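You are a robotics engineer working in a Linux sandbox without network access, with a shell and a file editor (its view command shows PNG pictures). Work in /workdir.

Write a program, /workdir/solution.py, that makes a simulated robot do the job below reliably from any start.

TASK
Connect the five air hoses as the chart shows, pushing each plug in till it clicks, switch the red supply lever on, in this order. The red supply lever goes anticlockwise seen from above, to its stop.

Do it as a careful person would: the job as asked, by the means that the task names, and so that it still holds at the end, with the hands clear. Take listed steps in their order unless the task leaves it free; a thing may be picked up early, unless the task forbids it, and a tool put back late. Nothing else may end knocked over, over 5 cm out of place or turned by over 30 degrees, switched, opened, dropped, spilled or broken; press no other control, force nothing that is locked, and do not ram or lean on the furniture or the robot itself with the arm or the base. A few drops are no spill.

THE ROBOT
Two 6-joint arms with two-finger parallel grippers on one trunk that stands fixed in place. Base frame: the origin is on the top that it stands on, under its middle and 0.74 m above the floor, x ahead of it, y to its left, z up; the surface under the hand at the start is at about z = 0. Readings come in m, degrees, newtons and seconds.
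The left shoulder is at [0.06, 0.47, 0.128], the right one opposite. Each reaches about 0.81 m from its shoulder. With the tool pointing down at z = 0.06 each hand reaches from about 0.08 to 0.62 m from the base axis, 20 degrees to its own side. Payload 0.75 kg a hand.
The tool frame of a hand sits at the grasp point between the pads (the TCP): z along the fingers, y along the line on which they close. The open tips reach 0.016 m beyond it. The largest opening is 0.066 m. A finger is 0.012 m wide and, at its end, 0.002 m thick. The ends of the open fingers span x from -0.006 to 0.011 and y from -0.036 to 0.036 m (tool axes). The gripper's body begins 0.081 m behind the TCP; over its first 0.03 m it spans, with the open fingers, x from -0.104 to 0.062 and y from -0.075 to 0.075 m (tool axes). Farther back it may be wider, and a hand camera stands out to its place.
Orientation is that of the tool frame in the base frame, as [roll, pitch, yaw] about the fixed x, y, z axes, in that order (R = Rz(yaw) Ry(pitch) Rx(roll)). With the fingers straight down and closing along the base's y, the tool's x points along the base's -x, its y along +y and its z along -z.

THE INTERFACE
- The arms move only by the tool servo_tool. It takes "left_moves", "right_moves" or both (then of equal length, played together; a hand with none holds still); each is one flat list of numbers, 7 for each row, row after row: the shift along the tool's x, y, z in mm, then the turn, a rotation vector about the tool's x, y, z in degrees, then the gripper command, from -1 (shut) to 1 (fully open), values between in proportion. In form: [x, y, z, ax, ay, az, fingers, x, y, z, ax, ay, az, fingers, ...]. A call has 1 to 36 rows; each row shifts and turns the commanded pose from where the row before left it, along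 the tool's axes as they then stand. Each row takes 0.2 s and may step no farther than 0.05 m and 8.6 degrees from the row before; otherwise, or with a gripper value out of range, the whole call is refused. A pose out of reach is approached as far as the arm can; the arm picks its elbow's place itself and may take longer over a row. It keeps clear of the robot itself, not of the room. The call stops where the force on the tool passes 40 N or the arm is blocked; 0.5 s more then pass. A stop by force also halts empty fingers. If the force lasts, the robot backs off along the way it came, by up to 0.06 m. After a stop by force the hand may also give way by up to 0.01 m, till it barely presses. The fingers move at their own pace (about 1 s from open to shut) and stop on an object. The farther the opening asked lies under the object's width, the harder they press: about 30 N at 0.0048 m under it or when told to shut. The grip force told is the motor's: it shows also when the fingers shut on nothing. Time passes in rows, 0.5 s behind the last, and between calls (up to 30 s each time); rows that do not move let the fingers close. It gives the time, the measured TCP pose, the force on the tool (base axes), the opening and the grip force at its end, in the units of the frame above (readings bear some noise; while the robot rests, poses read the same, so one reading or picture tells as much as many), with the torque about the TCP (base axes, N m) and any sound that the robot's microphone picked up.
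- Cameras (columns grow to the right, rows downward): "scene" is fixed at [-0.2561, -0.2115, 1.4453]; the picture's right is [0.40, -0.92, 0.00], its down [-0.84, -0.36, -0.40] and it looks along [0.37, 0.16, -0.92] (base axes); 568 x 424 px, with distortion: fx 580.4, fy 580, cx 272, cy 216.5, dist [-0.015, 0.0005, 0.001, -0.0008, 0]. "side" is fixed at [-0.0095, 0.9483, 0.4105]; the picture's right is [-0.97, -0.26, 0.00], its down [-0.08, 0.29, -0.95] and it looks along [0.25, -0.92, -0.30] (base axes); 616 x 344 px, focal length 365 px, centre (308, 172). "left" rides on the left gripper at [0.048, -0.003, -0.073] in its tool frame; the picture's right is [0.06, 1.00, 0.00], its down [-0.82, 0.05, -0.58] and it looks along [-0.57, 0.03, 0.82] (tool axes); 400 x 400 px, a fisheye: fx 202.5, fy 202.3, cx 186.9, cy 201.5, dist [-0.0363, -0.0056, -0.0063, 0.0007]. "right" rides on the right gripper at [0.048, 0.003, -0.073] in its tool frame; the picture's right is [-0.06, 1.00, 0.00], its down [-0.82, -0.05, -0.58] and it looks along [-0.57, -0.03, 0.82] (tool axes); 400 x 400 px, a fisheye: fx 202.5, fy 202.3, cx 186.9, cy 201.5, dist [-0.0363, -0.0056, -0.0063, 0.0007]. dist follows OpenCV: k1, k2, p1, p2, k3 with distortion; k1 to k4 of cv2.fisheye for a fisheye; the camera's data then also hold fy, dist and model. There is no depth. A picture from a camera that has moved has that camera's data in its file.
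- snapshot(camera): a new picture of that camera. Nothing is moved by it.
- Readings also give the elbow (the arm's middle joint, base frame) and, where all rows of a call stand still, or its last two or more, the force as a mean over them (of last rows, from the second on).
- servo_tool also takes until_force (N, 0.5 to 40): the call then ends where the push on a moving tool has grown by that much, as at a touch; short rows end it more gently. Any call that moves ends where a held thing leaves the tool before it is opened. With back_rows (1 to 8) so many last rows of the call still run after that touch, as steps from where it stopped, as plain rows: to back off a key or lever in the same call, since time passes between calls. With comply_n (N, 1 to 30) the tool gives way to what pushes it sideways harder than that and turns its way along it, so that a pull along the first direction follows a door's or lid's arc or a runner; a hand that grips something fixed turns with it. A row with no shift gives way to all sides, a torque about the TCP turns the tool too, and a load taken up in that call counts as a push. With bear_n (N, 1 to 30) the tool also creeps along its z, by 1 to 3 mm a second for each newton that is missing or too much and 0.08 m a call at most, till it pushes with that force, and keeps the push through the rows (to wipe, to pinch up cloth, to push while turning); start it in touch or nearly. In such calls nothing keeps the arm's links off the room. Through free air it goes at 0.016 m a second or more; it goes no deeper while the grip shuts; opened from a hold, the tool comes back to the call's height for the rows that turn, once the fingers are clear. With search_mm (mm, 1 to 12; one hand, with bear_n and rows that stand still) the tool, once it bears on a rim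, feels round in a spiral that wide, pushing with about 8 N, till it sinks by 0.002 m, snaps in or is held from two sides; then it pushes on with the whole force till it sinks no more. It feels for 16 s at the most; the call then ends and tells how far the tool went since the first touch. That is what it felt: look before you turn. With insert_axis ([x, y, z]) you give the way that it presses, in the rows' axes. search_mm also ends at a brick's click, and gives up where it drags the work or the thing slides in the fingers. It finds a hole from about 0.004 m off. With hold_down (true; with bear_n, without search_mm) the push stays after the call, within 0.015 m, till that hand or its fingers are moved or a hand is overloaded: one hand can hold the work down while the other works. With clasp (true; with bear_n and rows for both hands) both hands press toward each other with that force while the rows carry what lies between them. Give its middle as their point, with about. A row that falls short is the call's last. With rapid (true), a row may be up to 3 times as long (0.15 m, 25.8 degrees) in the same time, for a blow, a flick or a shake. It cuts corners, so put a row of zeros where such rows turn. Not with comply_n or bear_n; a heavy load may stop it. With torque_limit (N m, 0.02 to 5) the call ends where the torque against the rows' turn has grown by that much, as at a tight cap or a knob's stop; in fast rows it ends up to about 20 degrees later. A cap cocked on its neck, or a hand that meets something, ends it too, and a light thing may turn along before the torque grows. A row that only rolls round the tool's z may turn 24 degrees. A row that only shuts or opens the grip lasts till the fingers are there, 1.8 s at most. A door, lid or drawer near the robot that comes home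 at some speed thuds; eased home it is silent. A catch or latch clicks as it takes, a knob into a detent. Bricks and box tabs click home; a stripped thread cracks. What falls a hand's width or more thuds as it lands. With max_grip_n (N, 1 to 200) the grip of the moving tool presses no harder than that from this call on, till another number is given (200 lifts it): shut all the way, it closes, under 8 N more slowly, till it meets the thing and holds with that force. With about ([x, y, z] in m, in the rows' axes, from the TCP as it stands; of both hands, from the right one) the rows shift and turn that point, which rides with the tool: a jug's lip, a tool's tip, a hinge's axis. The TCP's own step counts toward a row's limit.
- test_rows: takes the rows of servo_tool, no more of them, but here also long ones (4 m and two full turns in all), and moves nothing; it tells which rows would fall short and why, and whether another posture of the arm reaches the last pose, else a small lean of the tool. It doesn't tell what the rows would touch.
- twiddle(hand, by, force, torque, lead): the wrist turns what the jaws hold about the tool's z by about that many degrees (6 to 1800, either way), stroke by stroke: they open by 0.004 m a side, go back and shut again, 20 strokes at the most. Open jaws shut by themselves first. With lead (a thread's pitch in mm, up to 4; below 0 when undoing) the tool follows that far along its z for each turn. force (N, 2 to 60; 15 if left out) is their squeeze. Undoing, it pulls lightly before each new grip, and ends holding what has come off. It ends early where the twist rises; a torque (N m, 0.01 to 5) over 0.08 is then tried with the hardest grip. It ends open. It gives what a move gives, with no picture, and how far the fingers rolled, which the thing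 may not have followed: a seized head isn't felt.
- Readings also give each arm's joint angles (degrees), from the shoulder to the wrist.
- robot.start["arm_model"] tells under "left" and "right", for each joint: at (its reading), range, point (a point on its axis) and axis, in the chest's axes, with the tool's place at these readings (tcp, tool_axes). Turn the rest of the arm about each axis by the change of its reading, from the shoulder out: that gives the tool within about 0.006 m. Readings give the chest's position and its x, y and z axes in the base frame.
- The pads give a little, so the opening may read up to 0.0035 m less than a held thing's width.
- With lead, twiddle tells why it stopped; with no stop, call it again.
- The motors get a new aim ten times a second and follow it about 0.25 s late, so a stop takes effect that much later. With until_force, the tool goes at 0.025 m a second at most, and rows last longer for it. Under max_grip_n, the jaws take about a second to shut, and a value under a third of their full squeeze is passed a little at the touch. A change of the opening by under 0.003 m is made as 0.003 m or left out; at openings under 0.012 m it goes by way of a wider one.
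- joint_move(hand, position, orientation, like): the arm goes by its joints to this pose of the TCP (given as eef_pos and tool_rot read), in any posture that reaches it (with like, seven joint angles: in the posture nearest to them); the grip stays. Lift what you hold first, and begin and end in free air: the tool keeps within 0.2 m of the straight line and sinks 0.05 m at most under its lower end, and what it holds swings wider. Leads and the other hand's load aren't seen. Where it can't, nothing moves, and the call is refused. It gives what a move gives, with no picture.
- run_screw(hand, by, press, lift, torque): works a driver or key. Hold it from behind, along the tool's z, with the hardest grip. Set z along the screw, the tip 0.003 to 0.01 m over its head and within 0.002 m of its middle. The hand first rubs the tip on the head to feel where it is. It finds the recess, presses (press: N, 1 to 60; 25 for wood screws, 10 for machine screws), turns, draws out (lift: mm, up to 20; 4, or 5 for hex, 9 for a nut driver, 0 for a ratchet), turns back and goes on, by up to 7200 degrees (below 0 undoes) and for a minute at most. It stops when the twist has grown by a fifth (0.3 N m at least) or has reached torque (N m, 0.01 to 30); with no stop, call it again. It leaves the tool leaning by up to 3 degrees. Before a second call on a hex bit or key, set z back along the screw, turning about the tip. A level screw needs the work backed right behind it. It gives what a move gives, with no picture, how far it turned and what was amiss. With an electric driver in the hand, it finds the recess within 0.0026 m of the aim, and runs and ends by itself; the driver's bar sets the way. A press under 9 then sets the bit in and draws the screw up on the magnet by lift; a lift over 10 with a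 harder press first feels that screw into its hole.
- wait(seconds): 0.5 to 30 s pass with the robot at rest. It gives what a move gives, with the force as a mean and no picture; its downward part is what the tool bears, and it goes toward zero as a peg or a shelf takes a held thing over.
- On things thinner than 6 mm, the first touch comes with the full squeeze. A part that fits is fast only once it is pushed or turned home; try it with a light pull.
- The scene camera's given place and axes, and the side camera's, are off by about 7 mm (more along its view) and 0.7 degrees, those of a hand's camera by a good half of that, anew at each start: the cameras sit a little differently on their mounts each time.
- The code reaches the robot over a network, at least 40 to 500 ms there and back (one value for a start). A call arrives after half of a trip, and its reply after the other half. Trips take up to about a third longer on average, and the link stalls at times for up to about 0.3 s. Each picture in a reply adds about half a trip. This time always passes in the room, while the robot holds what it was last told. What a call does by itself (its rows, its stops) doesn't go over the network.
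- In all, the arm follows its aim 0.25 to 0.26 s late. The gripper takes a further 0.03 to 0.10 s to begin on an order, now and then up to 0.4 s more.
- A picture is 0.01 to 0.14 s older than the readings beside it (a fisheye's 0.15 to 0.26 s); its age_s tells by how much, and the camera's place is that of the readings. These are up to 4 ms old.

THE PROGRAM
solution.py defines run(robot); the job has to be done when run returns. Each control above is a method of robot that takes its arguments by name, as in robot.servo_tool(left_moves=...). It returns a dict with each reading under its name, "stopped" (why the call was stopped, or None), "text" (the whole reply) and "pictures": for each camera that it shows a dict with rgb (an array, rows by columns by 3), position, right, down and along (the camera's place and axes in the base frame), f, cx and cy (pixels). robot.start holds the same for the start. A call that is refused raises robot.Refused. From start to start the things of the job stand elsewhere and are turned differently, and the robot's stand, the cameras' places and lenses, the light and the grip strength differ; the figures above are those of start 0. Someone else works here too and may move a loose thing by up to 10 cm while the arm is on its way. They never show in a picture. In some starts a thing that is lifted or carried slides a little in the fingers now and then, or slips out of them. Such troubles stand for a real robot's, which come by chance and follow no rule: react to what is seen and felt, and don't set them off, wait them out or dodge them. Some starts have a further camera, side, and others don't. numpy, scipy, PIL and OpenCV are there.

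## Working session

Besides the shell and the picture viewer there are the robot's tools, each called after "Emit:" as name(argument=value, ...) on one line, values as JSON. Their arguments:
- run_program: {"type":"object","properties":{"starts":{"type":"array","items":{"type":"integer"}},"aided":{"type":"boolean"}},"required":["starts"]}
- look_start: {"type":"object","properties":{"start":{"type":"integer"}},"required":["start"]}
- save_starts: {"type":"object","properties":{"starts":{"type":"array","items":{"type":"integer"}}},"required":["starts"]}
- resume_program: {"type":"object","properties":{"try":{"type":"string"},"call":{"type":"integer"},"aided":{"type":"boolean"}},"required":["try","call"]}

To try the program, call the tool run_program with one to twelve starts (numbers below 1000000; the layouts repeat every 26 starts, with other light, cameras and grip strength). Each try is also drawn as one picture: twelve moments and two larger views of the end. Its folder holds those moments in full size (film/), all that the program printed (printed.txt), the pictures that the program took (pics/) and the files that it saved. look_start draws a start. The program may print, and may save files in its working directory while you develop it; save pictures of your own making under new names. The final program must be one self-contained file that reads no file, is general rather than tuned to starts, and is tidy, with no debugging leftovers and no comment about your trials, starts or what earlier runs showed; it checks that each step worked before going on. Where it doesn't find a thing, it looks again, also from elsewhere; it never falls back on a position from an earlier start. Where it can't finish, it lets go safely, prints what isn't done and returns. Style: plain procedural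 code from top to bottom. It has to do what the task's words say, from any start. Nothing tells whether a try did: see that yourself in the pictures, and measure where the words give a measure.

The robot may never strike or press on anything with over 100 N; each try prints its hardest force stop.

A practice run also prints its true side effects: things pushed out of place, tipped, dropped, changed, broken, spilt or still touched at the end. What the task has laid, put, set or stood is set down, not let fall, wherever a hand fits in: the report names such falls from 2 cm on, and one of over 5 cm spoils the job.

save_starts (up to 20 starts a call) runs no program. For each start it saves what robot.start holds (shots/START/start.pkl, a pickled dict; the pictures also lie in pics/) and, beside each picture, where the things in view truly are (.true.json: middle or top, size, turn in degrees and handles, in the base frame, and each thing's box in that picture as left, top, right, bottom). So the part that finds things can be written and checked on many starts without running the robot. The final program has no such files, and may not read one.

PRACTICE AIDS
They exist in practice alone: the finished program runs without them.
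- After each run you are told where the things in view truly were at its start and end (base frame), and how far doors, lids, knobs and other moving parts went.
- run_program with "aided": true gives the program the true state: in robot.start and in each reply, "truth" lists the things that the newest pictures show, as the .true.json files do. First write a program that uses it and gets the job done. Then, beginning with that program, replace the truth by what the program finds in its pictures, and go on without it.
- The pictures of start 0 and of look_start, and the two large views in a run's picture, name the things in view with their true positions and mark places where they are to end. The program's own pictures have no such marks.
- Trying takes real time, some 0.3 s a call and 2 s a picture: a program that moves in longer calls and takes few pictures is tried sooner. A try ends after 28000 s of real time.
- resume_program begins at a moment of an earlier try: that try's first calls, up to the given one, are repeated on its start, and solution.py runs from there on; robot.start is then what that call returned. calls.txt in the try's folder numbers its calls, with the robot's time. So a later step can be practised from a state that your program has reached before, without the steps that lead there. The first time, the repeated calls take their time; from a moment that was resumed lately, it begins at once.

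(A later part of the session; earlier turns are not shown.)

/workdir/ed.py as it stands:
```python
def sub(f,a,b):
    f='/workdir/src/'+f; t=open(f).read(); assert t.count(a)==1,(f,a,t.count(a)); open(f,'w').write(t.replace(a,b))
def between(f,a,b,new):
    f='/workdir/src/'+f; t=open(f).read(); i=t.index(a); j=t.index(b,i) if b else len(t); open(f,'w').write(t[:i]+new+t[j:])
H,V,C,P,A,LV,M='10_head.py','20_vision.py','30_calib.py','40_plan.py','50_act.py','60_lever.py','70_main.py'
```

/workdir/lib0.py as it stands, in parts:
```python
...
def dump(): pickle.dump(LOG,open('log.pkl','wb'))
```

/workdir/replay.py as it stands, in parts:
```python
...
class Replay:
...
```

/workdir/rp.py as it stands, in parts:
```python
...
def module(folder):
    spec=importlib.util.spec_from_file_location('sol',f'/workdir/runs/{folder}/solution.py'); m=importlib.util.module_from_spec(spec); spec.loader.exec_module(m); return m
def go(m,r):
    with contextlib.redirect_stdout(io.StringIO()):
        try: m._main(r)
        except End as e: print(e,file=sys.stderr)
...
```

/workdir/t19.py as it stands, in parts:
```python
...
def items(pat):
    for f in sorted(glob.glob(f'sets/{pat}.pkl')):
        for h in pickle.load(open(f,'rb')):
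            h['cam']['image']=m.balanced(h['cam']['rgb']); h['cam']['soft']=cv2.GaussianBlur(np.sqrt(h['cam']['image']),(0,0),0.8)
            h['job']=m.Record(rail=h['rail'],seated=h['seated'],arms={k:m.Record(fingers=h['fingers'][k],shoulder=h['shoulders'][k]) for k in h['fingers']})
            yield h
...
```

```bash
cd /workdir; cat src/50_act.py
```

```text
# ---------------------------------------------------------------- looking for the plugs

def travel(job, arm, place, angles):
    """Go there over the top of everything, and round the arm's own base."""
    place, angles = np.array(place, float), np.array(angles, float)
    legs = []
    if np.linalg.norm((place - arm.place)[:2]) > 0.04 or np.abs(angles - arm.angles).max() > 25:
        start, end = (within_reach(arm, np.r_[at[:2], max(at[2], CRUISE_Z)], held)
                      for at, held in ((arm.place, arm.angles), (place, angles)))
        legs += [(np.r_[arm.place[:2], max(arm.place[2], CARRY_Z)], arm.angles, 0.03), (start, arm.angles, 0.045)]
        (near, first), (far, last) = ((np.hypot(*(at - arm.shoulder)[:2]), bearing(at - arm.shoulder)) for at in (start, end))
        for t, turned in ((0.25, 0.12), (0.5, 0.5), (0.75, 0.88), (1.0, 1.0)):
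            at = arm.shoulder + (near + (far - near) * t) * heading(first + (last - first) * t)
            at = np.array([min(at[0], max(start[0], end[0], 0.3)), at[1], start[2] + (end[2] - start[2]) * t])
            now = arm.angles + (angles - arm.angles) * turned + [(last - first) * (t - turned), 0, 0]
            legs.append((within_reach(arm, at, now), now, 0.045))
    return move(job, arm, *legs, (place, angles, 0.03), rest=2)


def park(job, arm):
    """Take the empty hand to its lookout."""
    arm.opening = FULL_OPENING
    for _ in range(3):
        if np.linalg.norm(arm.place - lookout(arm)) > 0.001 or arm.adrift:
            travel(job, arm, lookout(arm), (0, 0, LOOKOUT_PITCH))
            regain_command(job, arm)


def other_arm(job, arm):
    return job.arms['right' if arm.hand == 'left' else 'left']


def note_plugs(job, cam):
    """Add what a picture shows to what is known of the loose plugs and of the litter of hoses."""
    for plug in find_plugs(job, cam, [colour for colour in COLOURS if free_ports(job, colour)]):
        for phantom in job.phantoms:
            if phantom.colour == plug.colour and np.linalg.norm(phantom.place - plug.place) < 0.02:
                plug.doubt, plug.sharpness = plug.doubt + 0.5, plug.sharpness / 3
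        job.sightings.append(plug)
    job.litter = np.maximum(job.litter, sample(cam, cam['things'], bench_grid(0.004, LITTER_STEP)))
    job.plugs = []
    for plug in sorted(job.sightings, key=lambda plug: -plug.sharpness):
        alike = sum(other.colour == plug.colour for other in job.plugs)
        if alike < len(free_ports(job, plug.colour)) and all(
                np.linalg.norm(plug.place - other.place) > (0.028 if other.colour == plug.colour else 0.01)
                for other in job.plugs):
            job.plugs.append(plug)


def litter_at(job, place):
    row, column = np.round((place[:2] - BENCH_CORNER) / LITTER_STEP).astype(int)
    return job.litter[max(row - 7, 0):row + 8, max(column - 7, 0):column + 8].mean()


def look_round(job, last):
    """Find the loose plugs, from as many places as it takes. last is the arm that is still out over the bench."""
    job.sightings, job.litter = [], np.zeros(bench_grid(0, LITTER_STEP).shape[:2])
    views = [(last, (0.2, 0.08, 0.22), -20), (last, None, 0), (other_arm(job, last), None, 0)]
    extra = [((0.2, 0.08, 0.22), 70), ((0.29, 0.3, 0.2), 90), ((0.12, 0.17, 0.17), -100), ((0.27, 0.12, 0.17), -90),
             ((0.3, 0.42, 0.2), 0)]
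    views += [(arm, place, yaw) for place, yaw in extra for arm in (other_arm(job, last), last)]
    for count, (arm, place, yaw) in enumerate(views):
        if count >= 3 and sum(plug.doubt < (0.5 if count < 7 else 1) for plug in job.plugs) == len(PORT_Y) - len(job.seated):
            break
        if place is None:
            park(job, arm)
        else:
            park(job, other_arm(job, arm))
            arm.opening, angles = FULL_OPENING, (yaw * arm.side, 0, LOOKOUT_PITCH)
            place = np.array(place) * [1, arm.side, 1]
            place[0] = min(place[0], job.rail[0] - 0.1)
            travel(job, arm, within_reach(arm, place, angles), angles)
        note_plugs(job, snapshot(job, arm))
    print('  look', count, ' '.join('%s(%.2f,%.2f,%d)%s' % (p.colour[:3], *p.place[:2], p.yaw, '?' * bool(p.doubt >= 0.5)) for p in job.plugs))  #dev


def look_closer(job, grasp):
    """The plug as seen from just above it, following it if it has been moved; None if it is gone."""
    arm, plug = grasp.arm, grasp.plug
    park(job, other_arm(job, arm))
    arm.opening = FULL_OPENING
    for height in (HOVER_Z, 0.17):
        place = np.r_[grasp.place[:2], height]
        if room_for_hand(job, place, grasp.angles, FULL_OPENING) < 0.012:
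            place[2] = max(place[2], 0.125)
        travel(job, arm, within_reach(arm, place, grasp.angles), grasp.angles)
        mates = [other.place for other in job.plugs if other.colour == plug.colour and other is not plug]
        seen = [other for other in find_plugs(job, snapshot(job, arm), [plug.colour])
                if np.linalg.norm(other.place - plug.place) < (0.03 if height == HOVER_Z else 0.13)
                and all(np.linalg.norm(other.place - place) > 0.02 for place in mates)]
        if seen:
            closest = min(seen, key=lambda other: np.linalg.norm(other.place - plug.place))
            closest.close = arm if np.linalg.norm(closest.place - plug.place) < 0.03 else None
            return closest
    return None


def next_move(job):
    """The cheapest move, its plug checked from close by; None where there is nothing to be done."""
    moves = [move for plug in job.plugs for move in moves_for(job, plug)]
    latest = None
    for patience in range(8):
        if not moves:
            break
        best = min(moves, key=lambda move: move.cost - (1 + patience) * (move.plug is latest))
        plug = best.plug
        if best.kind == 'tug' or plug is latest and plug.close is best.grasp.arm:
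            return best
        latest = look_closer(job, best.grasp)
        print('  closer', plug.colour, plug.place[:2].round(3), 'cost %.1f' % best.cost, '->', latest and (latest.place[:2].round(3), round(latest.yaw)))  #dev
        job.plugs = [other for other in job.plugs if other is not plug]
        moves = [move for move in moves if move.plug is not plug]
        if latest:
            job.plugs.append(latest)
            moves += moves_for(job, latest)
        else:
            job.phantoms.append(plug)
    return None


# ---------------------------------------------------------------- picking, carrying and laying down

def lowest_tip(arm):
    place, axes = tool_pose(arm)
    return (place + (FINGER_ENDS + np.sign(FINGER_ENDS) * [0, max(arm.width / 2 - BODY_RADIUS, 0), 0]) @ axes.T)[:, 2].min()


def way_down(angles):
    """The fingers go down along their own lean."""
    return tool_axes(angles)[:, 2] * [1, 1, 0] * (abs(angles[1]) > 5) - UP


def descend(job, arm, place, angles):
    """Lower the hand to a place at the bench in steps, each making up for how far it trailed the last."""
    lead = np.zeros(3)
    for height, step in ((0.028, 0.015), (0.007, 0.009), (0.0, 0.004)):
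        goal = place - way_down(angles) * height
        if not move(job, arm, (goal + lead, angles, step), rest=1, until_force=25):
            return False
        error = goal - tool_pose(arm)[0]
        lead += np.clip(error, -0.008, 0.008) if height > 0.01 else np.clip(error, -0.002, 0.002)
    if error[2] < -0.0015:
        return move(job, arm, (goal + lead, angles, 0.004), rest=1, until_force=25)
    return True


def rise(job, arm):
    place = arm.place - way_down(arm.angles) * max(CARRY_Z - arm.place[2], 0.02)
    return move(job, arm, (place, arm.angles, 0.015), rest=1)


def holding(arm):
    return 0.0125 < arm.width < 0.0215


def pick(job, grasp):
    """Take the plug from the bench and lift it. Gives what is known of it in the fingers, or None."""
    arm, angles = grasp.arm, grasp.angles
    arm.opening = grasp.opening
    if not travel(job, arm, grasp.place - way_down(angles) * 0.05, angles):
        return None
    reached = descend(job, arm, grasp.place, angles)
    print('   down', mm(tool_pose(arm)[0] - grasp.place), 'gap', mm(lowest_tip(arm)), arm.force, end=' ')  #dev
    if reached and lowest_tip(arm) < 0.0075:
        set_fingers(job, arm, 0.0)
        print('width', mm(arm.width), end=' ')  #dev
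        if not holding(arm):
            set_fingers(job, arm, grasp.opening)
    place, axes = tool_pose(arm)
    depth = (axes.T @ (grasp.plug.place - place))[2]
    rise(job, arm)
    print('lifted', mm(arm.width))  #dev
    if arm.opening == 0 and holding(arm):
        return Record(arm=arm, colour=grasp.plug.colour, grasp=grasp, caught=False,
                      numbers=np.array([GRIP_X, 0, depth, 0, angles[2], 0]))
    return None


def hose_needed(job, anchor, place, yaw):
    """The length of hose from a seated plug to a plug with this pose."""
    chord = (place + COLLAR_END * heading(yaw) - anchor)[:2]
    bends = np.radians(np.abs([wrapped(bearing(chord) - job.rail[2] - 180), wrapped(bearing(chord) - yaw)]))
    return np.linalg.norm(chord) + BEND_RADIUS * (bends - np.sin(bends)).sum()


def carry(job, held, place, angles):
    """Carry the plug there, out round the front of the hoses that hang from the rail. If it catches, go back."""
    arm, anchor = held.arm, anchor_of(job, held.colour)
    legs = [(arm.place, arm.angles, 0.025)]
    start, end = to_rail(job.rail, arm.place), to_rail(job.rail, place)
    for t in np.linspace(0, 1, 8)[1:-1]:
        x, y, _ = start + (end - start) * [t, min(max(t - 0.1, 0) / 0.7, 1), 0]
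        now = arm.angles + (angles - arm.angles) * t
        if abs(end[1] - start[1]) > 0.06:
            loops = any(colour != held.colour and abs(PORT_Y[port] - y) < 0.12 for port, colour in job.seated.items())
            x = min(x, LANE_X + (0.01 if loops else 0.04)) if t < 0.8 else x
        for x in sorted(np.arange(x - 0.1, PORT_X - 0.05, 0.01), key=lambda other: abs(other - x)):
            at = from_rail(job.rail, [x, y, CARRY_Z])
            yaw = now[0] + 180 * held.grasp.reversed
            if (reach_left(arm, at, now) > 0 and room_for_hand(job, at, now, 0.02) > 0.015
                    and (anchor is None or hose_needed(job, anchor, at, yaw) < HOSE_LENGTH - 0.005)):
                legs.append((at, now, 0.025))
                break
    held.caught = not move(job, arm, *legs[1:], (place, angles, 0.02), rest=2)
    if held.caught:
        nearest = np.argmin([np.linalg.norm(leg[0] - arm.place) for leg in legs])
        move(job, arm, *legs[nearest::-1], rest=2)
    return holding(arm) and not held.caught


def let_go(job, arm):
    set_fingers(job, arm, 0.028)
    rise(job, arm)


def lay_down(job, held, spots):
    """Set the plug down on the first of these spots that the arm can reach, else where it was taken."""
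    arm = held.arm
    ways = ((spot.place, laying_angles(job, held.grasp, spot)) for spot in spots)
    place, angles = next((way for way in ways if way[1] is not None), (held.grasp.plug.place, held.grasp.angles))
    place = grip_place(place, angles)
    above = place - way_down(angles) * (CARRY_Z - place[2])
    if holding(arm) and (held.caught or not carry(job, held, above, angles)):
        place, angles = arm.place + way_down(arm.angles) * (arm.place[2] - place[2]), arm.angles
    if holding(arm):
        descend(job, arm, place, angles)
    let_go(job, arm)


def tug(job, grasp, pull):
    """Pinch a hose and draw it along just above the bench. Tells whether that worked."""
    arm, angles, drawn = grasp.arm, grasp.angles, False
    arm.opening, low = grasp.opening, grasp.place - 0.0013 * UP
    if travel(job, arm, low - way_down(angles) * 0.05, angles) and descend(job, arm, low, angles):
        set_fingers(job, arm, 0.0)
        print('   pinch', mm(arm.width), mm(lowest_tip(arm)), arm.force)  #dev
        if 0.0015 < arm.width < 0.009:
            legs = [(arm.place + share * pull + height * UP, angles, 0.01)
                    for share, height in ((0.05, 0.02), (0.2, 0.032), (0.85, 0.032), (1, 0.008))]
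            drawn = move(job, arm, *legs, rest=1, until_force=30)
    let_go(job, arm)
    return drawn


# ---------------------------------------------------------------- seating a plug

def seating_angles(job, held, port):
    """The tool's angles that put the held plug along the port, or None where the hand cannot stand so."""
    yaw, pitch = job.rail[2] - held.numbers[3], held.numbers[4]
    for spare in (0.02, 0.012, 0.003):
        lean = seating_lean(job, held.arm, port, pitch, spare)
        if lean is not None and -16 < pitch < 32:
            return np.array([yaw, lean, pitch])
    return None


def find_mouth(job, cam, port):
    """The middle of the port's mouth, corrected across the line of sight by the picture."""
    expected = port_place(job.rail, port)
    for place, _, _ in find_bores(cam, job.rail, expected, 0.007, 0.007)[:1]:
        sight = unit(place - cam['position'])
        return cam['position'] + sight * (sight @ (expected - cam['position']))
    return None


def likely_offset(misses):
    """Where to aim, from the mouth as it is seen, given where the stem has already met the port's face."""
    spots = plane_grid(np.zeros(3), [0, 1, 0], [0, 0, 1], (-0.004, 0.0041), (-0.004, 0.0041), 0.0005).reshape(-1, 3)
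    odds = 1 / (1 + (spots[:, 1] / 0.0017) ** 2 + (spots[:, 2] / 0.0024) ** 2) ** 3
    for miss in misses:
        odds *= 1 - 0.9 * np.exp(-(np.linalg.norm((spots - miss)[:, 1:], axis=1) / 0.0014) ** 4)
    return spots[((np.linalg.norm(spots[:, None] - spots, axis=2) < 0.0012) @ odds).argmax()]


def pushing_pose(job, held, depth, force):
    """Where to send the tool so that the stem's tip stands at this depth in the port and pushes with this force.

    The joints are springs, so they are commanded as far beyond as the force bends them.
    """
    arm, axis, axes = held.arm, heading(job.rail[2]), tool_axes(held.angles)
    tip = axes @ tip_in_tool(held)
    q = inverse(arm, held.aim + depth * axis - tip + held.lead, axes, arm.q)
    torques = forward(arm, q)[2].T @ np.r_[force * axis, np.cross(tip, force * axis)]
    place, axes, _ = forward(arm, q + torques / JOINT_STIFFNESS)
    return place, tool_angles(axes, held.angles)


def steer(job, held, depth, forces=(0,), step=0.045):
    """Send the stem's tip to this depth, with these forces in turn, and make up for how far it trails.

    Leaves in held.tip where it has got to: its depth, and how far it is left of the aim and above it.
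    """
    rail_axes = attitude(job.rail[2])
    through = move(job, held.arm, *[(*pushing_pose(job, held, depth, force), step) for force in forces], rest=1)
    held.tip = (stem_tip(held) - held.aim) @ rail_axes
    in_free_air = depth < -0.002
    held.lead += rail_axes @ (np.clip([depth, 0, 0] - held.tip, -0.004, 0.004) * [0.5 * in_free_air, 0.5, 0.5])
    print('   press %.1f %d' % (depth * 1000, max(forces)), mm(held.tip), mm(held.lead), held.arm.force, mm(held.arm.width), 'SNAP' * ('snap' in job.heard))  #dev
    return through and holding(held.arm)


def line_up(job, held):
    """Bring the stem onto the port's axis a little before it, coming from behind as it will go on."""
    return all(steer(job, held, depth, step=0.006) for depth in (-0.04, -0.032, -0.026, -0.022, -0.019))


def creep_up(job, held):
    """Close in on the port's face in short steps, and once more if the stem arrives off the axis."""
    for again in range(3):
        if again and not steer(job, held, -0.022, step=0.006):
            return False
        if not all(steer(job, held, depth) for depth in np.arange(-0.0155, -0.002, 0.0025)):
            return False
        if np.linalg.norm(held.tip[1:]) < 0.001:
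            break
    return True


def feel_in(job, held):
    """Push the stem in, harder only as long as it gives way. Tells whether it is in the bore."""
    for depth, force, reached in ((-0.0005, 0, -1), (0.002, 0, -1), (0.004, 2, -1), (0.005, 4, 0.0015),
                                  (0.006, 8, 0.003), (0.008, 13, 0.0055)):
        if not steer(job, held, depth, [force]) or held.tip[0] < reached:
            return False
    return True


def grip_again(job, held):
    """Let a plug that sticks half way settle in the port, and take it afresh a little farther back."""
    arm, tip = held.arm, stem_tip(held)
    set_fingers(job, arm, 0.026)
    steer(job, held, held.tip[0] - 0.003)
    set_fingers(job, arm, 0.0)
    held.numbers[:3] += (tip - stem_tip(held)) @ tool_pose(arm)[1]
    print('   again')  #dev
    return holding(arm) and steer(job, held, held.tip[0] + 0.004, [10])


def push_home(job, held):
    """Push in short thrusts, each harder than the last, until the plug clicks. Ends with the force eased off."""
    for grip, peaks in enumerate(((18, 23, 28), (18, 23, 28, 32), (23, 28, 32))):
        if grip and not grip_again(job, held):
            break
        for peak in peaks:
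            if 'snap' not in job.heard and holding(held.arm) and 0.004 < held.tip[0] < PORT_DEPTH + 0.005:
                steer(job, held, min(held.tip[0] + 0.003, PORT_DEPTH), [peak, peak, 13])
        steer(job, held, held.tip[0] - 0.002, step=0.02)
        if 'snap' in job.heard or held.tip[0] < 0.004:
            break
    return 'snap' in job.heard


def seat(job, held, port):
    """Put the held plug into the port. Tells whether it clicked home."""
    arm, mouth, misses = held.arm, port_place(job.rail, port), []
    held.aim, held.lead, held.angles = mouth, np.array([0.002, 0.0, 0.002]), seating_angles(job, held, port)
    job.heard = ''
    if held.angles is None or not carry(job, held, mouth - 0.085 * heading(job.rail[2]) + 0.012 * UP, held.angles):
        return False
    for _ in range(7):
        if not line_up(job, held):
            break
        cam = snapshot(job, arm)
        seen = see_held_plug(arm, cam, held)
        print('   held', seen, held.note, mm(held.numbers[:3]), held.numbers[3:].round(1), check_truth(job, held))  #dev
        before, held.angles = held.angles, seating_angles(job, held, port)
        if not seen or held.angles is None:
            break
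        if np.abs(held.angles - before).max() > 6:
            continue
        found = find_mouth(job, cam, port)
        print('   mouth', None if found is None else mm(found - port_place(job.rail, port)), mm(likely_offset(misses)))  #dev
        mouth = mouth if found is None else found
        held.aim = mouth + attitude(job.rail[2]) @ likely_offset(misses)
        if not creep_up(job, held):
            break
        entered = feel_in(job, held)
        if entered and push_home(job, held):
            return True
        if not entered:
            misses.append((stem_tip(held) - mouth) @ attitude(job.rail[2]))
    move(job, arm, (tool_pose(arm)[0] - 0.04 * heading(job.rail[2]), before if held.angles is None else held.angles, 0.01), rest=1)
    return False


def make_move(job, move):
    """Pick the plug and seat it, or bring it to where it can be taken better."""
    grasp, arm, plug = move.grasp, move.grasp.arm, move.plug
    print('%.0f' % job.reply['time'], arm.hand, plug.colour, plug.place[:2].round(3), grasp.angles.round(), grasp.opening, 'grasp %.1f cost %.1f' % (grasp.cost, move.cost), '->', PORT_NAMES[move.port] if move.kind == 'seat' else (move.spot.place[:2].round(3), round(move.spot.yaw)) if move.kind == 'shift' else ('TUG', grasp.place[:2].round(3), move.pull[:2].round(2)), 'PINNED' * bool(pinned_length(job, plug)))  #dev
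    if move.kind != 'seat':
        job.shifts.append(plug.colour)
    if move.kind == 'tug':
        park(job, other_arm(job, arm))
        if not tug(job, grasp, move.pull):
            job.failures.append(grasp)
        return
    held = pick(job, grasp)
    if held is None:
        job.failures.append(grasp)
        let_go(job, arm)
    elif move.kind == 'shift':
        lay_down(job, held, [move.spot])
    elif not see_held_plug(arm, snapshot(job, arm), held):
        print('   not seen', held.note)  #dev
        job.failures.append(grasp)
        lay_down(job, held, [])
    elif seat(job, held, move.port):
        job.seated[move.port] = plug.colour
        print('The', plug.colour, 'hose has clicked into', PORT_NAMES[move.port])
        let_go(job, arm)
    else:
        print('   NOT SEATED')  #dev
        job.misses.append((arm.hand, move.port))
        lay_down(job, held, resting_places(job, plug, move.mates))
    if held and held.caught:
        job.snags.append((plug.colour, plug.place))


# ---------------------------------------------------------------- checking the connections

def nearest_server(job, port):
    return min(job.servers[port], key=lambda arm: np.linalg.norm(port_place(job.rail, port) - arm.shoulder))


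def inspect(job, port):
    """How far the plug stands out of this port, seen from just above it; None where the port is empty."""
    arm, angles = nearest_server(job, port), (job.rail[2], 0, 0)
    park(job, other_arm(job, arm))
    arm.opening = FULL_OPENING
    for aside in (0.0, 0.025, -0.025):
        travel(job, arm, within_reach(arm, from_rail(job.rail, [PORT_X, PORT_Y[port] + aside, 0.115]), angles), angles)
        out = standing_out(job, snapshot(job, arm), port)
        print('   inspect', port, None if out is None else mm(out), standing_out.note)  #dev
        if out is not None:
            return out
    return None


def push_again(job, port, out):
    """Take a plug that stands out of its port by so much, and push it home."""
    arm = nearest_server(job, port)
    held = Record(arm=arm, numbers=np.array([GRIP_X, 0, 0.009, 0, 10, 0]), aim=port_place(job.rail, port),
                  tip=np.array([max(PORT_DEPTH - out, 0.005), 0, 0]))
    held.angles = seating_angles(job, held, port)
    place = held.aim + (PORT_DEPTH - out) * heading(job.rail[2]) - tool_axes(held.angles) @ tip_in_tool(held)
    arm.opening, job.heard = 0.03, ''
    if travel(job, arm, place + 0.05 * UP, held.angles) and descend(job, arm, place, held.angles):
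        held.lead = arm.place - place
        set_fingers(job, arm, 0.0)
        if holding(arm) and steer(job, held, held.tip[0] + 0.002, [8]):
            push_home(job, held)
    let_go(job, arm)


def check_connections(job):
    """Look at every seated plug; push home what has worked loose, and strike off what has come out."""
    for port in sorted(job.seated):
        out = inspect(job, port)
        for _ in range(2):
            if out is not None and out > 0.0022:
                push_again(job, port, out)
                out = inspect(job, port)
        if out is None:
            print('The', job.seated.pop(port), 'hose has come out of', PORT_NAMES[port])
        elif out > 0.004:
            raise Unfinished('the plug in %s does not go home; the supply lever is left off' % PORT_NAMES[port])
```

```bash
cd /workdir; cat src/60_lever.py src/70_main.py; cat build.py; cat exp_resume.py; cat summ.py; cat pics.py; cat state.py
```

```text
# ---------------------------------------------------------------- the lever

LEVER_ANGLES = (0, 0, 25)


def lever_angle(job, cam):
    """How far the lever stands anticlockwise from OFF, or None where it is not seen."""
    red = colour_maps(cam['image'], 3)['red']
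    handle = plane_grid([0, 0, LEVER_Z + 0.003], [1, 0, 0], [0, 1, 0], (0.018, LEVER_LENGTH - 0.002), (-0.004, 0.0045), 0.001)
    angles = np.arange(-15, 106)
    cover = np.array([sample(cam, red, from_rail(job.rail, handle @ attitude(angle - 90).T)).mean() for angle in angles])
    return angles[cover > 0.85 * cover.max()].mean() if cover.max() > 0.5 else None


def look_at_lever(job, arm):
    arm.opening = FULL_OPENING
    for back, aside in ((0.0, 0.0), (0.02, 0.02), (0.02, -0.03)):
        angles = (job.rail[2], 0, 0)
        travel(job, arm, within_reach(arm, from_rail(job.rail, [-0.03 - back, aside - 0.012, CRUISE_Z]), angles), angles)
        angle = lever_angle(job, snapshot(job, arm))
        if angle is not None:
            return angle
    raise Unfinished('the supply lever was not found')


def switch_on(job):
    """Push the lever round with the shut fingers until it is felt and seen to stand at its stop."""
    arm = job.arms['left']
    angles = np.array([job.rail[2], 0, 0]) + LEVER_ANGLES

    def behind(angle, gap, height=0.0):
        """The fingertips beside the handle as it stands at this angle."""
        tip = from_rail(job.rail, attitude(angle - 90) @ [0.033, -0.011 - gap, LEVER_Z + 0.001 + height])
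        return tip - tool_axes(angles) @ [0.0025, 0, 0.010]

    park(job, other_arm(job, arm))
    angle = look_at_lever(job, arm)
    for _ in range(3):
        arm.opening = 0.0
        travel(job, arm, behind(angle, 0.010, 0.04), angles)
        move(job, arm, (behind(angle, 0.010, 0.02), angles, 0.008), rest=2)
        lead = np.clip(behind(angle, 0.010, 0.02) - tool_pose(arm)[0], -0.008, 0.008) * UP
        move(job, arm, (behind(angle, 0.010) + lead, angles, 0.008), rest=2)
        print('   lever', angle, mm(tool_pose(arm)[0] - behind(angle, 0.010)))  #dev
        strokes = [(now, 0.003) for now in np.arange(angle, 90, 15)] + [(90, past) for past in np.arange(0.005, 0.031, 0.005)]
        for now, past in strokes:
            before = tool_pose(arm)[0]
            through = move(job, arm, (behind(now, -past) + lead, angles, 0.004), rest=1)
            lead += np.clip(behind(now, -past) - tool_pose(arm)[0], -0.002, 0.002) * UP
            print('   ', now, past, mm(tool_pose(arm)[0] - before), arm.force, job.reply.get('heard'))  #dev
            if not through or past > 0.018 and (tool_pose(arm)[0] - before) @ heading(job.rail[2] + 90) < 0.0008:
                break
        move(job, arm, (behind(90, 0.008) + lead, angles, 0.008), (behind(90, 0.008, 0.05), angles, 0.015))
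        angle = look_at_lever(job, arm)
        print('   lever now', angle)  #dev
        if angle > 86:
            return
    raise Unfinished('the supply lever is not at its stop')


# ---------------------------------------------------------------- the job

def connect_hoses(job):
    job.servers = [[arm for arm in job.arms.values() if seating_lean(job, arm, port, 10) is not None]
                   for port in range(len(PORT_Y))]
    last, idle = job.arms['right'], 0
    for _ in range(40):
        if len(job.seated) == len(PORT_Y):
            check_connections(job)
        if len(job.seated) == len(PORT_Y) or idle == 3:
            break
        look_round(job, last)
        move = next_move(job)
        if move:
            make_move(job, move)
            last, idle = move.grasp.arm, 0
        else:
            idle += 1
        if job.reply['time'] > (job.t0 + 500 if hasattr(job, 't0') else 2200): break  #dev
    missing = ['%s hose to %s' % (colour, PORT_NAMES[port]) for colour in COLOURS for port in free_ports(job, colour)]
    if missing:
        raise Unfinished('not connected: ' + ', '.join(missing) + '; the supply lever is left off')


def run(robot):
    job = Record(robot=robot, arms={hand: make_arm(robot.start, hand) for hand in HANDS}, heard='', rail=None,
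                 wiring=None, views=[], marks=[], seated={}, plugs=[], phantoms=[], failures=[], misses=[], shifts=[], snags=[])
    take_readings(job, robot.start)
    try:
        get_bearings(job)
        survey(job)
        connect_hoses(job)
        switch_on(job)
        print('All five hoses are connected and the supply is on.')
    except Unfinished as reason:
        print('Not done:', reason)
    for arm in job.arms.values():
        park(job, arm)
import sys,glob
mode=sys.argv[1]
t=''.join(open(f).read() for f in sorted(glob.glob('/workdir/src/*.py')))
open('/workdir/core.py','w').write(t+'\n\n'+open('/workdir/devhelp.py').read())
for extra in sys.argv[2:]: t+='\n\n'+open(extra).read()
if mode=='dev': t+='\n\n'+open('/workdir/devhelp.py').read()+open('/workdir/dev.py').read()
else: t=''.join(l for l in t.splitlines(True) if not l.rstrip().endswith('#dev'))
open('/workdir/solution.py','w').write(t)
compile(t,'solution.py','exec')
def run(robot):
    import glob, pickle
    jobs = [pickle.load(open(f, 'rb')) for f in glob.glob('/workdir/states/*.pkl')]
    job = min(jobs, key=lambda j: abs(j.reply['time'] - robot.start['time']) + 100 * np.abs(np.array(j.reply['left_eef_pos']) - robot.start['left_eef_pos']).sum())
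    print('resumed', job.reply['time'], robot.start['time'])
    job.robot, job.snags, job.t0 = robot, getattr(job, 'snags', []), robot.start['time']
    try:
        connect_hoses(job)
        switch_on(job)
        print('All five hoses are connected and the supply is on.')
    except Unfinished as reason:
        print('Not done:', reason)
    for arm in job.arms.values():
        park(job, arm)
# compact story of a run: one line for each move
import sys,re
for f in sys.argv[1:]:
    print('==',f); L=open(f'/workdir/runs/{f}/dev.txt').read().splitlines(); cur=''; pics=[]; last=''; pre=''; presses=[]
    def flush_press():
        global cur,presses
        if presses and max(p[0] for p in presses)>0:
            m=max(presses,key=lambda p:p[0]); cur+=' P(%dN,%.0f%s)'%(m[0],max(p[1] for p in presses),'!' if presses[-1][2] else '')
        presses=[]
    for l in L:
        s=l.strip()
        if s.startswith('press'):
            g=re.match(r'press \S+ (\d+) \[\s*(\S+)',s); presses.append((int(g[1]),float(g[2]),'SNAP' in s)); continue
        if s.startswith('[pic'): last=s.split()[1]; continue
        if not s.startswith('STOPPED'): flush_press()
        if re.match(r'\d+ (left|right)',s):
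            print(cur); s=re.sub(r'array|grasp |cost |\(|\)|\[|\]|,','',s); s=re.sub(r'\s+',' ',s); s=re.sub(r'\b0\.','.',s); s=re.sub(r'(\d)\. ',r'\1 ',s)
            cur=pre+'#'+last+' '+s.replace('left','L').replace('right','R').replace('SUPPLY ','').replace('CYLINDER ','C').replace('START ','S').replace('MAIN ','M'); pre=''
        elif s.startswith('look'): pre+='' if s.split()[1]=='3' else 'look'+s.split()[1]+' '
        elif s.startswith('closer'): pre+='(gone %s #%s) '%(s.split()[1],last) if s.endswith('None') else '+'
        elif s.startswith('down'):
            g=re.search(r'gap (\S+).*?(width (\S+))? ?lifted (\S+)',s); cur+=(' w%s/%s'%(g[3],g[4]) if g and not 16.5<float(g[4])<17.5 else '') if g else ' '+s[:60]
        elif s.startswith('held'):
            g=re.search(r'\] \[\s*(\S+)\s+(\S+)',s); cur+=' h#%s(%s)'%(last,'%.0f'%float(g[2]) if 'True' in s else 'UNSEEN')
        elif s.startswith('STOPPED'): cur+=' STOP<%s>'%('blk' if 'block' in s else 'short' if 'short' in s else 'F'+''.join(re.findall(r'(\d+) N',s)[:1]) if 'force' in s else ' '.join(s.split()[3:8]))
        elif s.startswith('NOT'): cur+=' FAIL'
        elif s.startswith('not seen'): cur+=' notseen#%s %s'%(last,s[9:])
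        elif s.startswith('again'): cur+=' regrip'
        elif s.startswith(('Not done','All five','Traceback','lever now','Look','The lever')): cur+='\n'+s[:100]
    print(cur)
# python3 pics.py folder:i,j,k folder:i ...  [-s scale] [-n cols]
from util import *; import sys
a=sys.argv[1:]; s=1.0; n=3; crop=None
if '-s' in a: i=a.index('-s'); s=float(a[i+1]); del a[i:i+2]
if '-n' in a: i=a.index('-n'); n=int(a[i+1]); del a[i:i+2]
if '-c' in a: a.remove('-c'); crop=(slice(110,290),slice(120,260))
ims=[]
for x in a:
    f,I=x.split(':')
    for i in I.split(','):
        im=pic(f,int(i)); im=up(im[crop] if crop else im,s).copy(); cv2.putText(im,f[-2:]+' '+i,(2,14),0,0.5,(255,255,0),1); ims.append(im)
save('a',grid(ims,n))
# python3 state.py folder N : job state at the first look_round/switch_on/check at or after call N
from rp import *
import copy
f,N=sys.argv[1],int(sys.argv[2]); m=module(f); r=Replay(f)
def wrap(name):
    orig=getattr(m,name)
    def hook(job,*a):
        if r.i>=N:
            j=copy.copy(job); j.robot=None; j.views=[]; j.scene=None; j.plugs=[]; j.sightings=[]
            j.phantoms=[m.Record(colour=p.colour,place=p.place) for p in j.phantoms]
            j.failures=[m.Record(angles=g.angles,plug=m.Record(colour=g.plug.colour,place=g.plug.place)) for g in j.failures]
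            t=r.log[r.i][2]['time'] if 'time' in r.log[r.i][2] else None
            pickle.dump(j,open('states/%s_%d.pkl'%(f,r.i),'wb')); print(f,name,'call',r.i,'time',t,job.seated,file=sys.stderr); raise End('')
        return orig(job,*a)
    setattr(m,name,hook)
for n in ('look_round','switch_on','check_connections'):
    if hasattr(m,n): wrap(n)
go(m,r)
```

```bash
cd /workdir; cat util.py rp.py devhelp.py dev.py | head -170; ls runs/019_start2 runs/019_start2/pics | head -40
```

```text
import cv2, numpy as np, pickle, json
def load(s):
    return pickle.load(open(f'/workdir/shots/{s}/start.pkl','rb'))
def truth(s,cam='scene'):
    return json.load(open(f'/workdir/shots/{s}/pics/000_{cam}.true.json'))['things']
def save(name,rgb):
    cv2.imwrite('/workdir/v/'+name+'.png',cv2.cvtColor(np.ascontiguousarray(rgb),cv2.COLOR_RGB2BGR))
def up(im,k,interp=cv2.INTER_CUBIC):
    return cv2.resize(im,None,fx=k,fy=k,interpolation=interp)
def grid(ims,n):
    h=max(i.shape[0] for i in ims); w=max(i.shape[1] for i in ims)
    r=(len(ims)+n-1)//n
    out=np.zeros((r*h,n*w,3),np.uint8)
    for k,i in enumerate(ims):
        out[(k//n)*h:(k//n)*h+i.shape[0],(k%n)*w:(k%n)*w+i.shape[1]]=i
    return out
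def rd(p):
    return cv2.cvtColor(cv2.imread(p),cv2.COLOR_BGR2RGB)
_L={}
def log(f):
    if f not in _L: _L[f]=pickle.load(open(f'/workdir/runs/{f}/log.pkl','rb'))
    return _L[f]
def pic(f,i):
    while log(f)[i][0]!="snapshot": i-=1
    n,k,o=log(f)[i]; return o['pictures'][k['camera']]['rgb']
# replay a run with its own solution.py, with hooks
import sys, io, contextlib, importlib.util
from util import *; from replay import *
def module(folder):
    spec=importlib.util.spec_from_file_location('sol',f'/workdir/runs/{folder}/solution.py'); m=importlib.util.module_from_spec(spec); spec.loader.exec_module(m); return m
def go(m,r):
    with contextlib.redirect_stdout(io.StringIO()):
        try: m._main(r)
        except End as e: print(e,file=sys.stderr)
def stops(folder):
    L=pickle.load(open(f'/workdir/runs/{folder}/log.pkl','rb'))
    for i,(n,k,o) in enumerate(L):
        if o.get('stopped') or o.get('heard'):
            h='left' if 'left_moves' in k else 'right'
            print(i,h,o['time'],o[h+'_eef_pos'],o[h+'_tool_rot'],o.get('heard'),str(o['stopped'])[:110])
def check_truth(job,held):
    T=job.robot.truth
    if not T: return ''
    lever=[t for t in T if 'lever' in t['name']]
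    if lever: job.pivot=np.array(lever[0]['pivot'])
    place,axes=tool_pose(held.arm); d=axes@held_axes(held.numbers)[:,0]; est=place+axes@held.numbers[:3]+0.0083*d
    c=[t for t in T if t['name']==held.colour+' hose plug']
    if not c or not hasattr(job,'pivot'): return ''
    t=min(c,key=lambda t:np.linalg.norm(t['centre']-est))
    return 'TRUTH err %s pitch err %.1f'%(((to_rail(job.rail,est)-(t['centre']-job.pivot*[1,1,0]))*1000).round(1),np.degrees(np.arcsin(d[2]))-(t['tilt']-90))
def mm(v): return (np.asarray(v)*1000).round(1)


# ---- development wrapper (not part of the final program)
import pickle as _pickle, time as _time, traceback as _traceback, contextlib as _ctx, io as _io
class _Log:
    def __init__(s, robot):
        s.r = robot; s.start = robot.start; s.Refused = robot.Refused; s.log = [('start', {}, robot.start)]; s.truth = robot.start.get('truth')
    def __getattr__(s, name):
        f = getattr(s.r, name)
        def call(**k):
            out = f(**k); s.log.append((name, k, out))
            if out.get('truth'): s.truth = out['truth']
            if name == 'snapshot': print('   [pic %d %s]' % (len(s.log) - 1, k['camera']))
            return out
        return call
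_main = run
def run(robot):
    r = _Log(robot); t = _time.process_time(); w = _time.time(); out = _io.StringIO()
    np.set_printoptions(suppress=True, linewidth=200, legacy='1.25')
    with _ctx.redirect_stdout(out):
        try:
            _main(r)
        except Exception:
            print(_traceback.format_exc())
    _pickle.dump(r.log, open('log.pkl', 'wb'))
    text = out.getvalue(); open('dev.txt', 'w').write(text)
    print('seated %d notseated %d stops %d |' % (text.count('has clicked'), text.count('NOT SEATED'), text.count('STOPPED')), text.strip().splitlines()[-1][:150],
          '| cpu %.0f wall %.0f calls %d' % (_time.process_time() - t, _time.time() - w, len(r.log)))
runs/019_start2:
calls.txt
dev.txt
film
film.png
log.pkl
pics
printed.txt
solution.py

runs/019_start2/pics:
506_right.json
506_right.png
509_right.json
509_right.png
510_left.json
510_left.png
512_left.json
512_left.png
517_right.json
517_right.png
520_right.json
520_right.png
521_left.json
521_left.png
523_left.json
523_left.png
527_right.json
527_right.png
530_right.json
530_right.png
531_left.json
531_left.png
533_left.json
533_left.png
```

```bash
cd /workdir; python3 pics.py 019_start2:2,5,6,8 018_start0:12,29,44,62,80,96 -n 4 -s 1
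```

```text
(no output)
```

View /workdir/v/a.png

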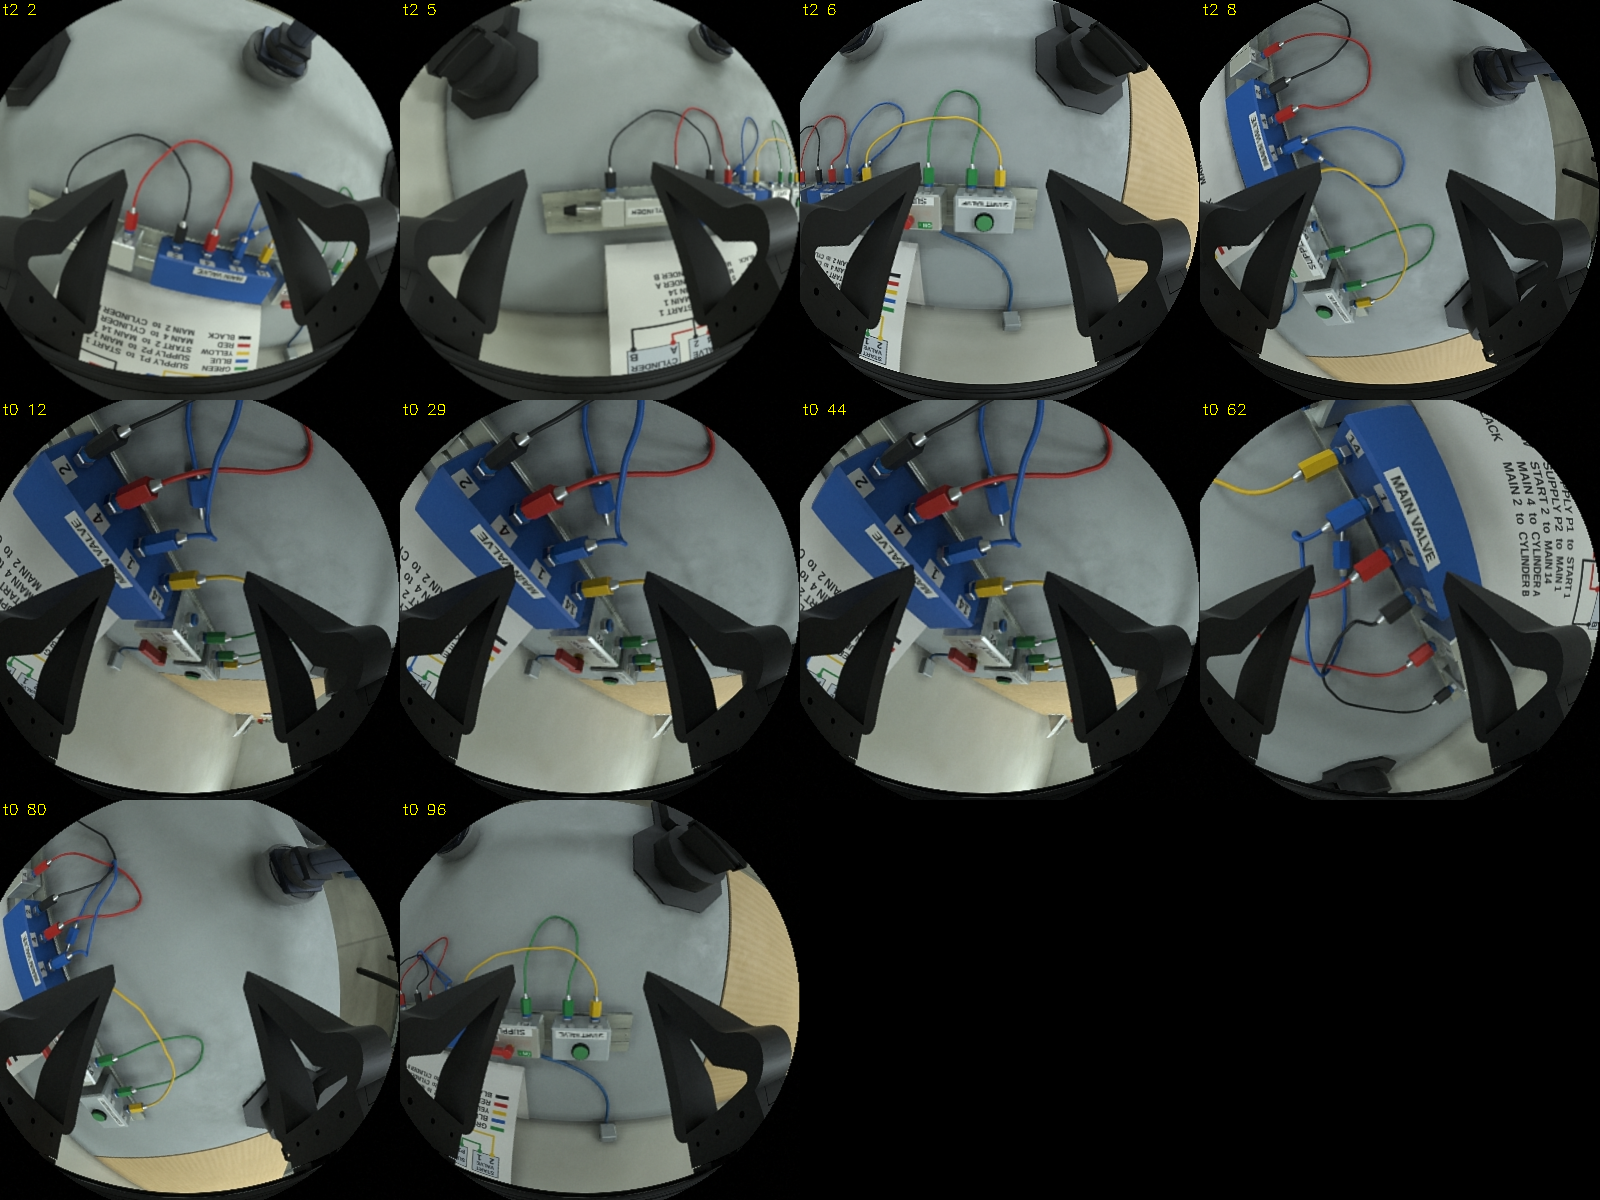

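```bash
cd /workdir; cat > t40.py <<'E'
from rp import *
f=sys.argv[1]; m=module(f); r=Replay(f)
orig=m.next_move
def hook(job):
    E=sys.stderr
    for p in job.plugs:
        print(p.colour,p.place.round(3),p.yaw,p.doubt,len(p.hose),[(round(h.length,2),h.place[:2].round(3).tolist(),h.under) for h in p.hose],file=E)
        cam=p.hose[0].cam if p.hose else None
    pickle.dump({k:v for k,v in vars(job).items() if k!='robot'},open('/tmp/job.pkl','wb'))
    raise End('')
m.next_move=hook
go(m,r)
E
python3 t40.py 019_start2
```

```text
blue [0.295 0.047 0.008] -55.435765880819815 0.22054851 1 [(np.float64(0.01), [0.277, 0.072], [])]
```

```bash
cd /workdir; cat > e.py <<'E'
from ed import *
sub(A,"""            job.plugs.append(plug)


def litter_at""","""            job.plugs.append(plug)
            plug.hose = max((other.hose for other in job.sightings if other.colour == plug.colour
                             and np.linalg.norm(other.place - plug.place) < 0.015), key=len)


def litter_at""")
E
python3 e.py; python3 build.py dev; cp -r src src_020
```

```text
(no output)
```

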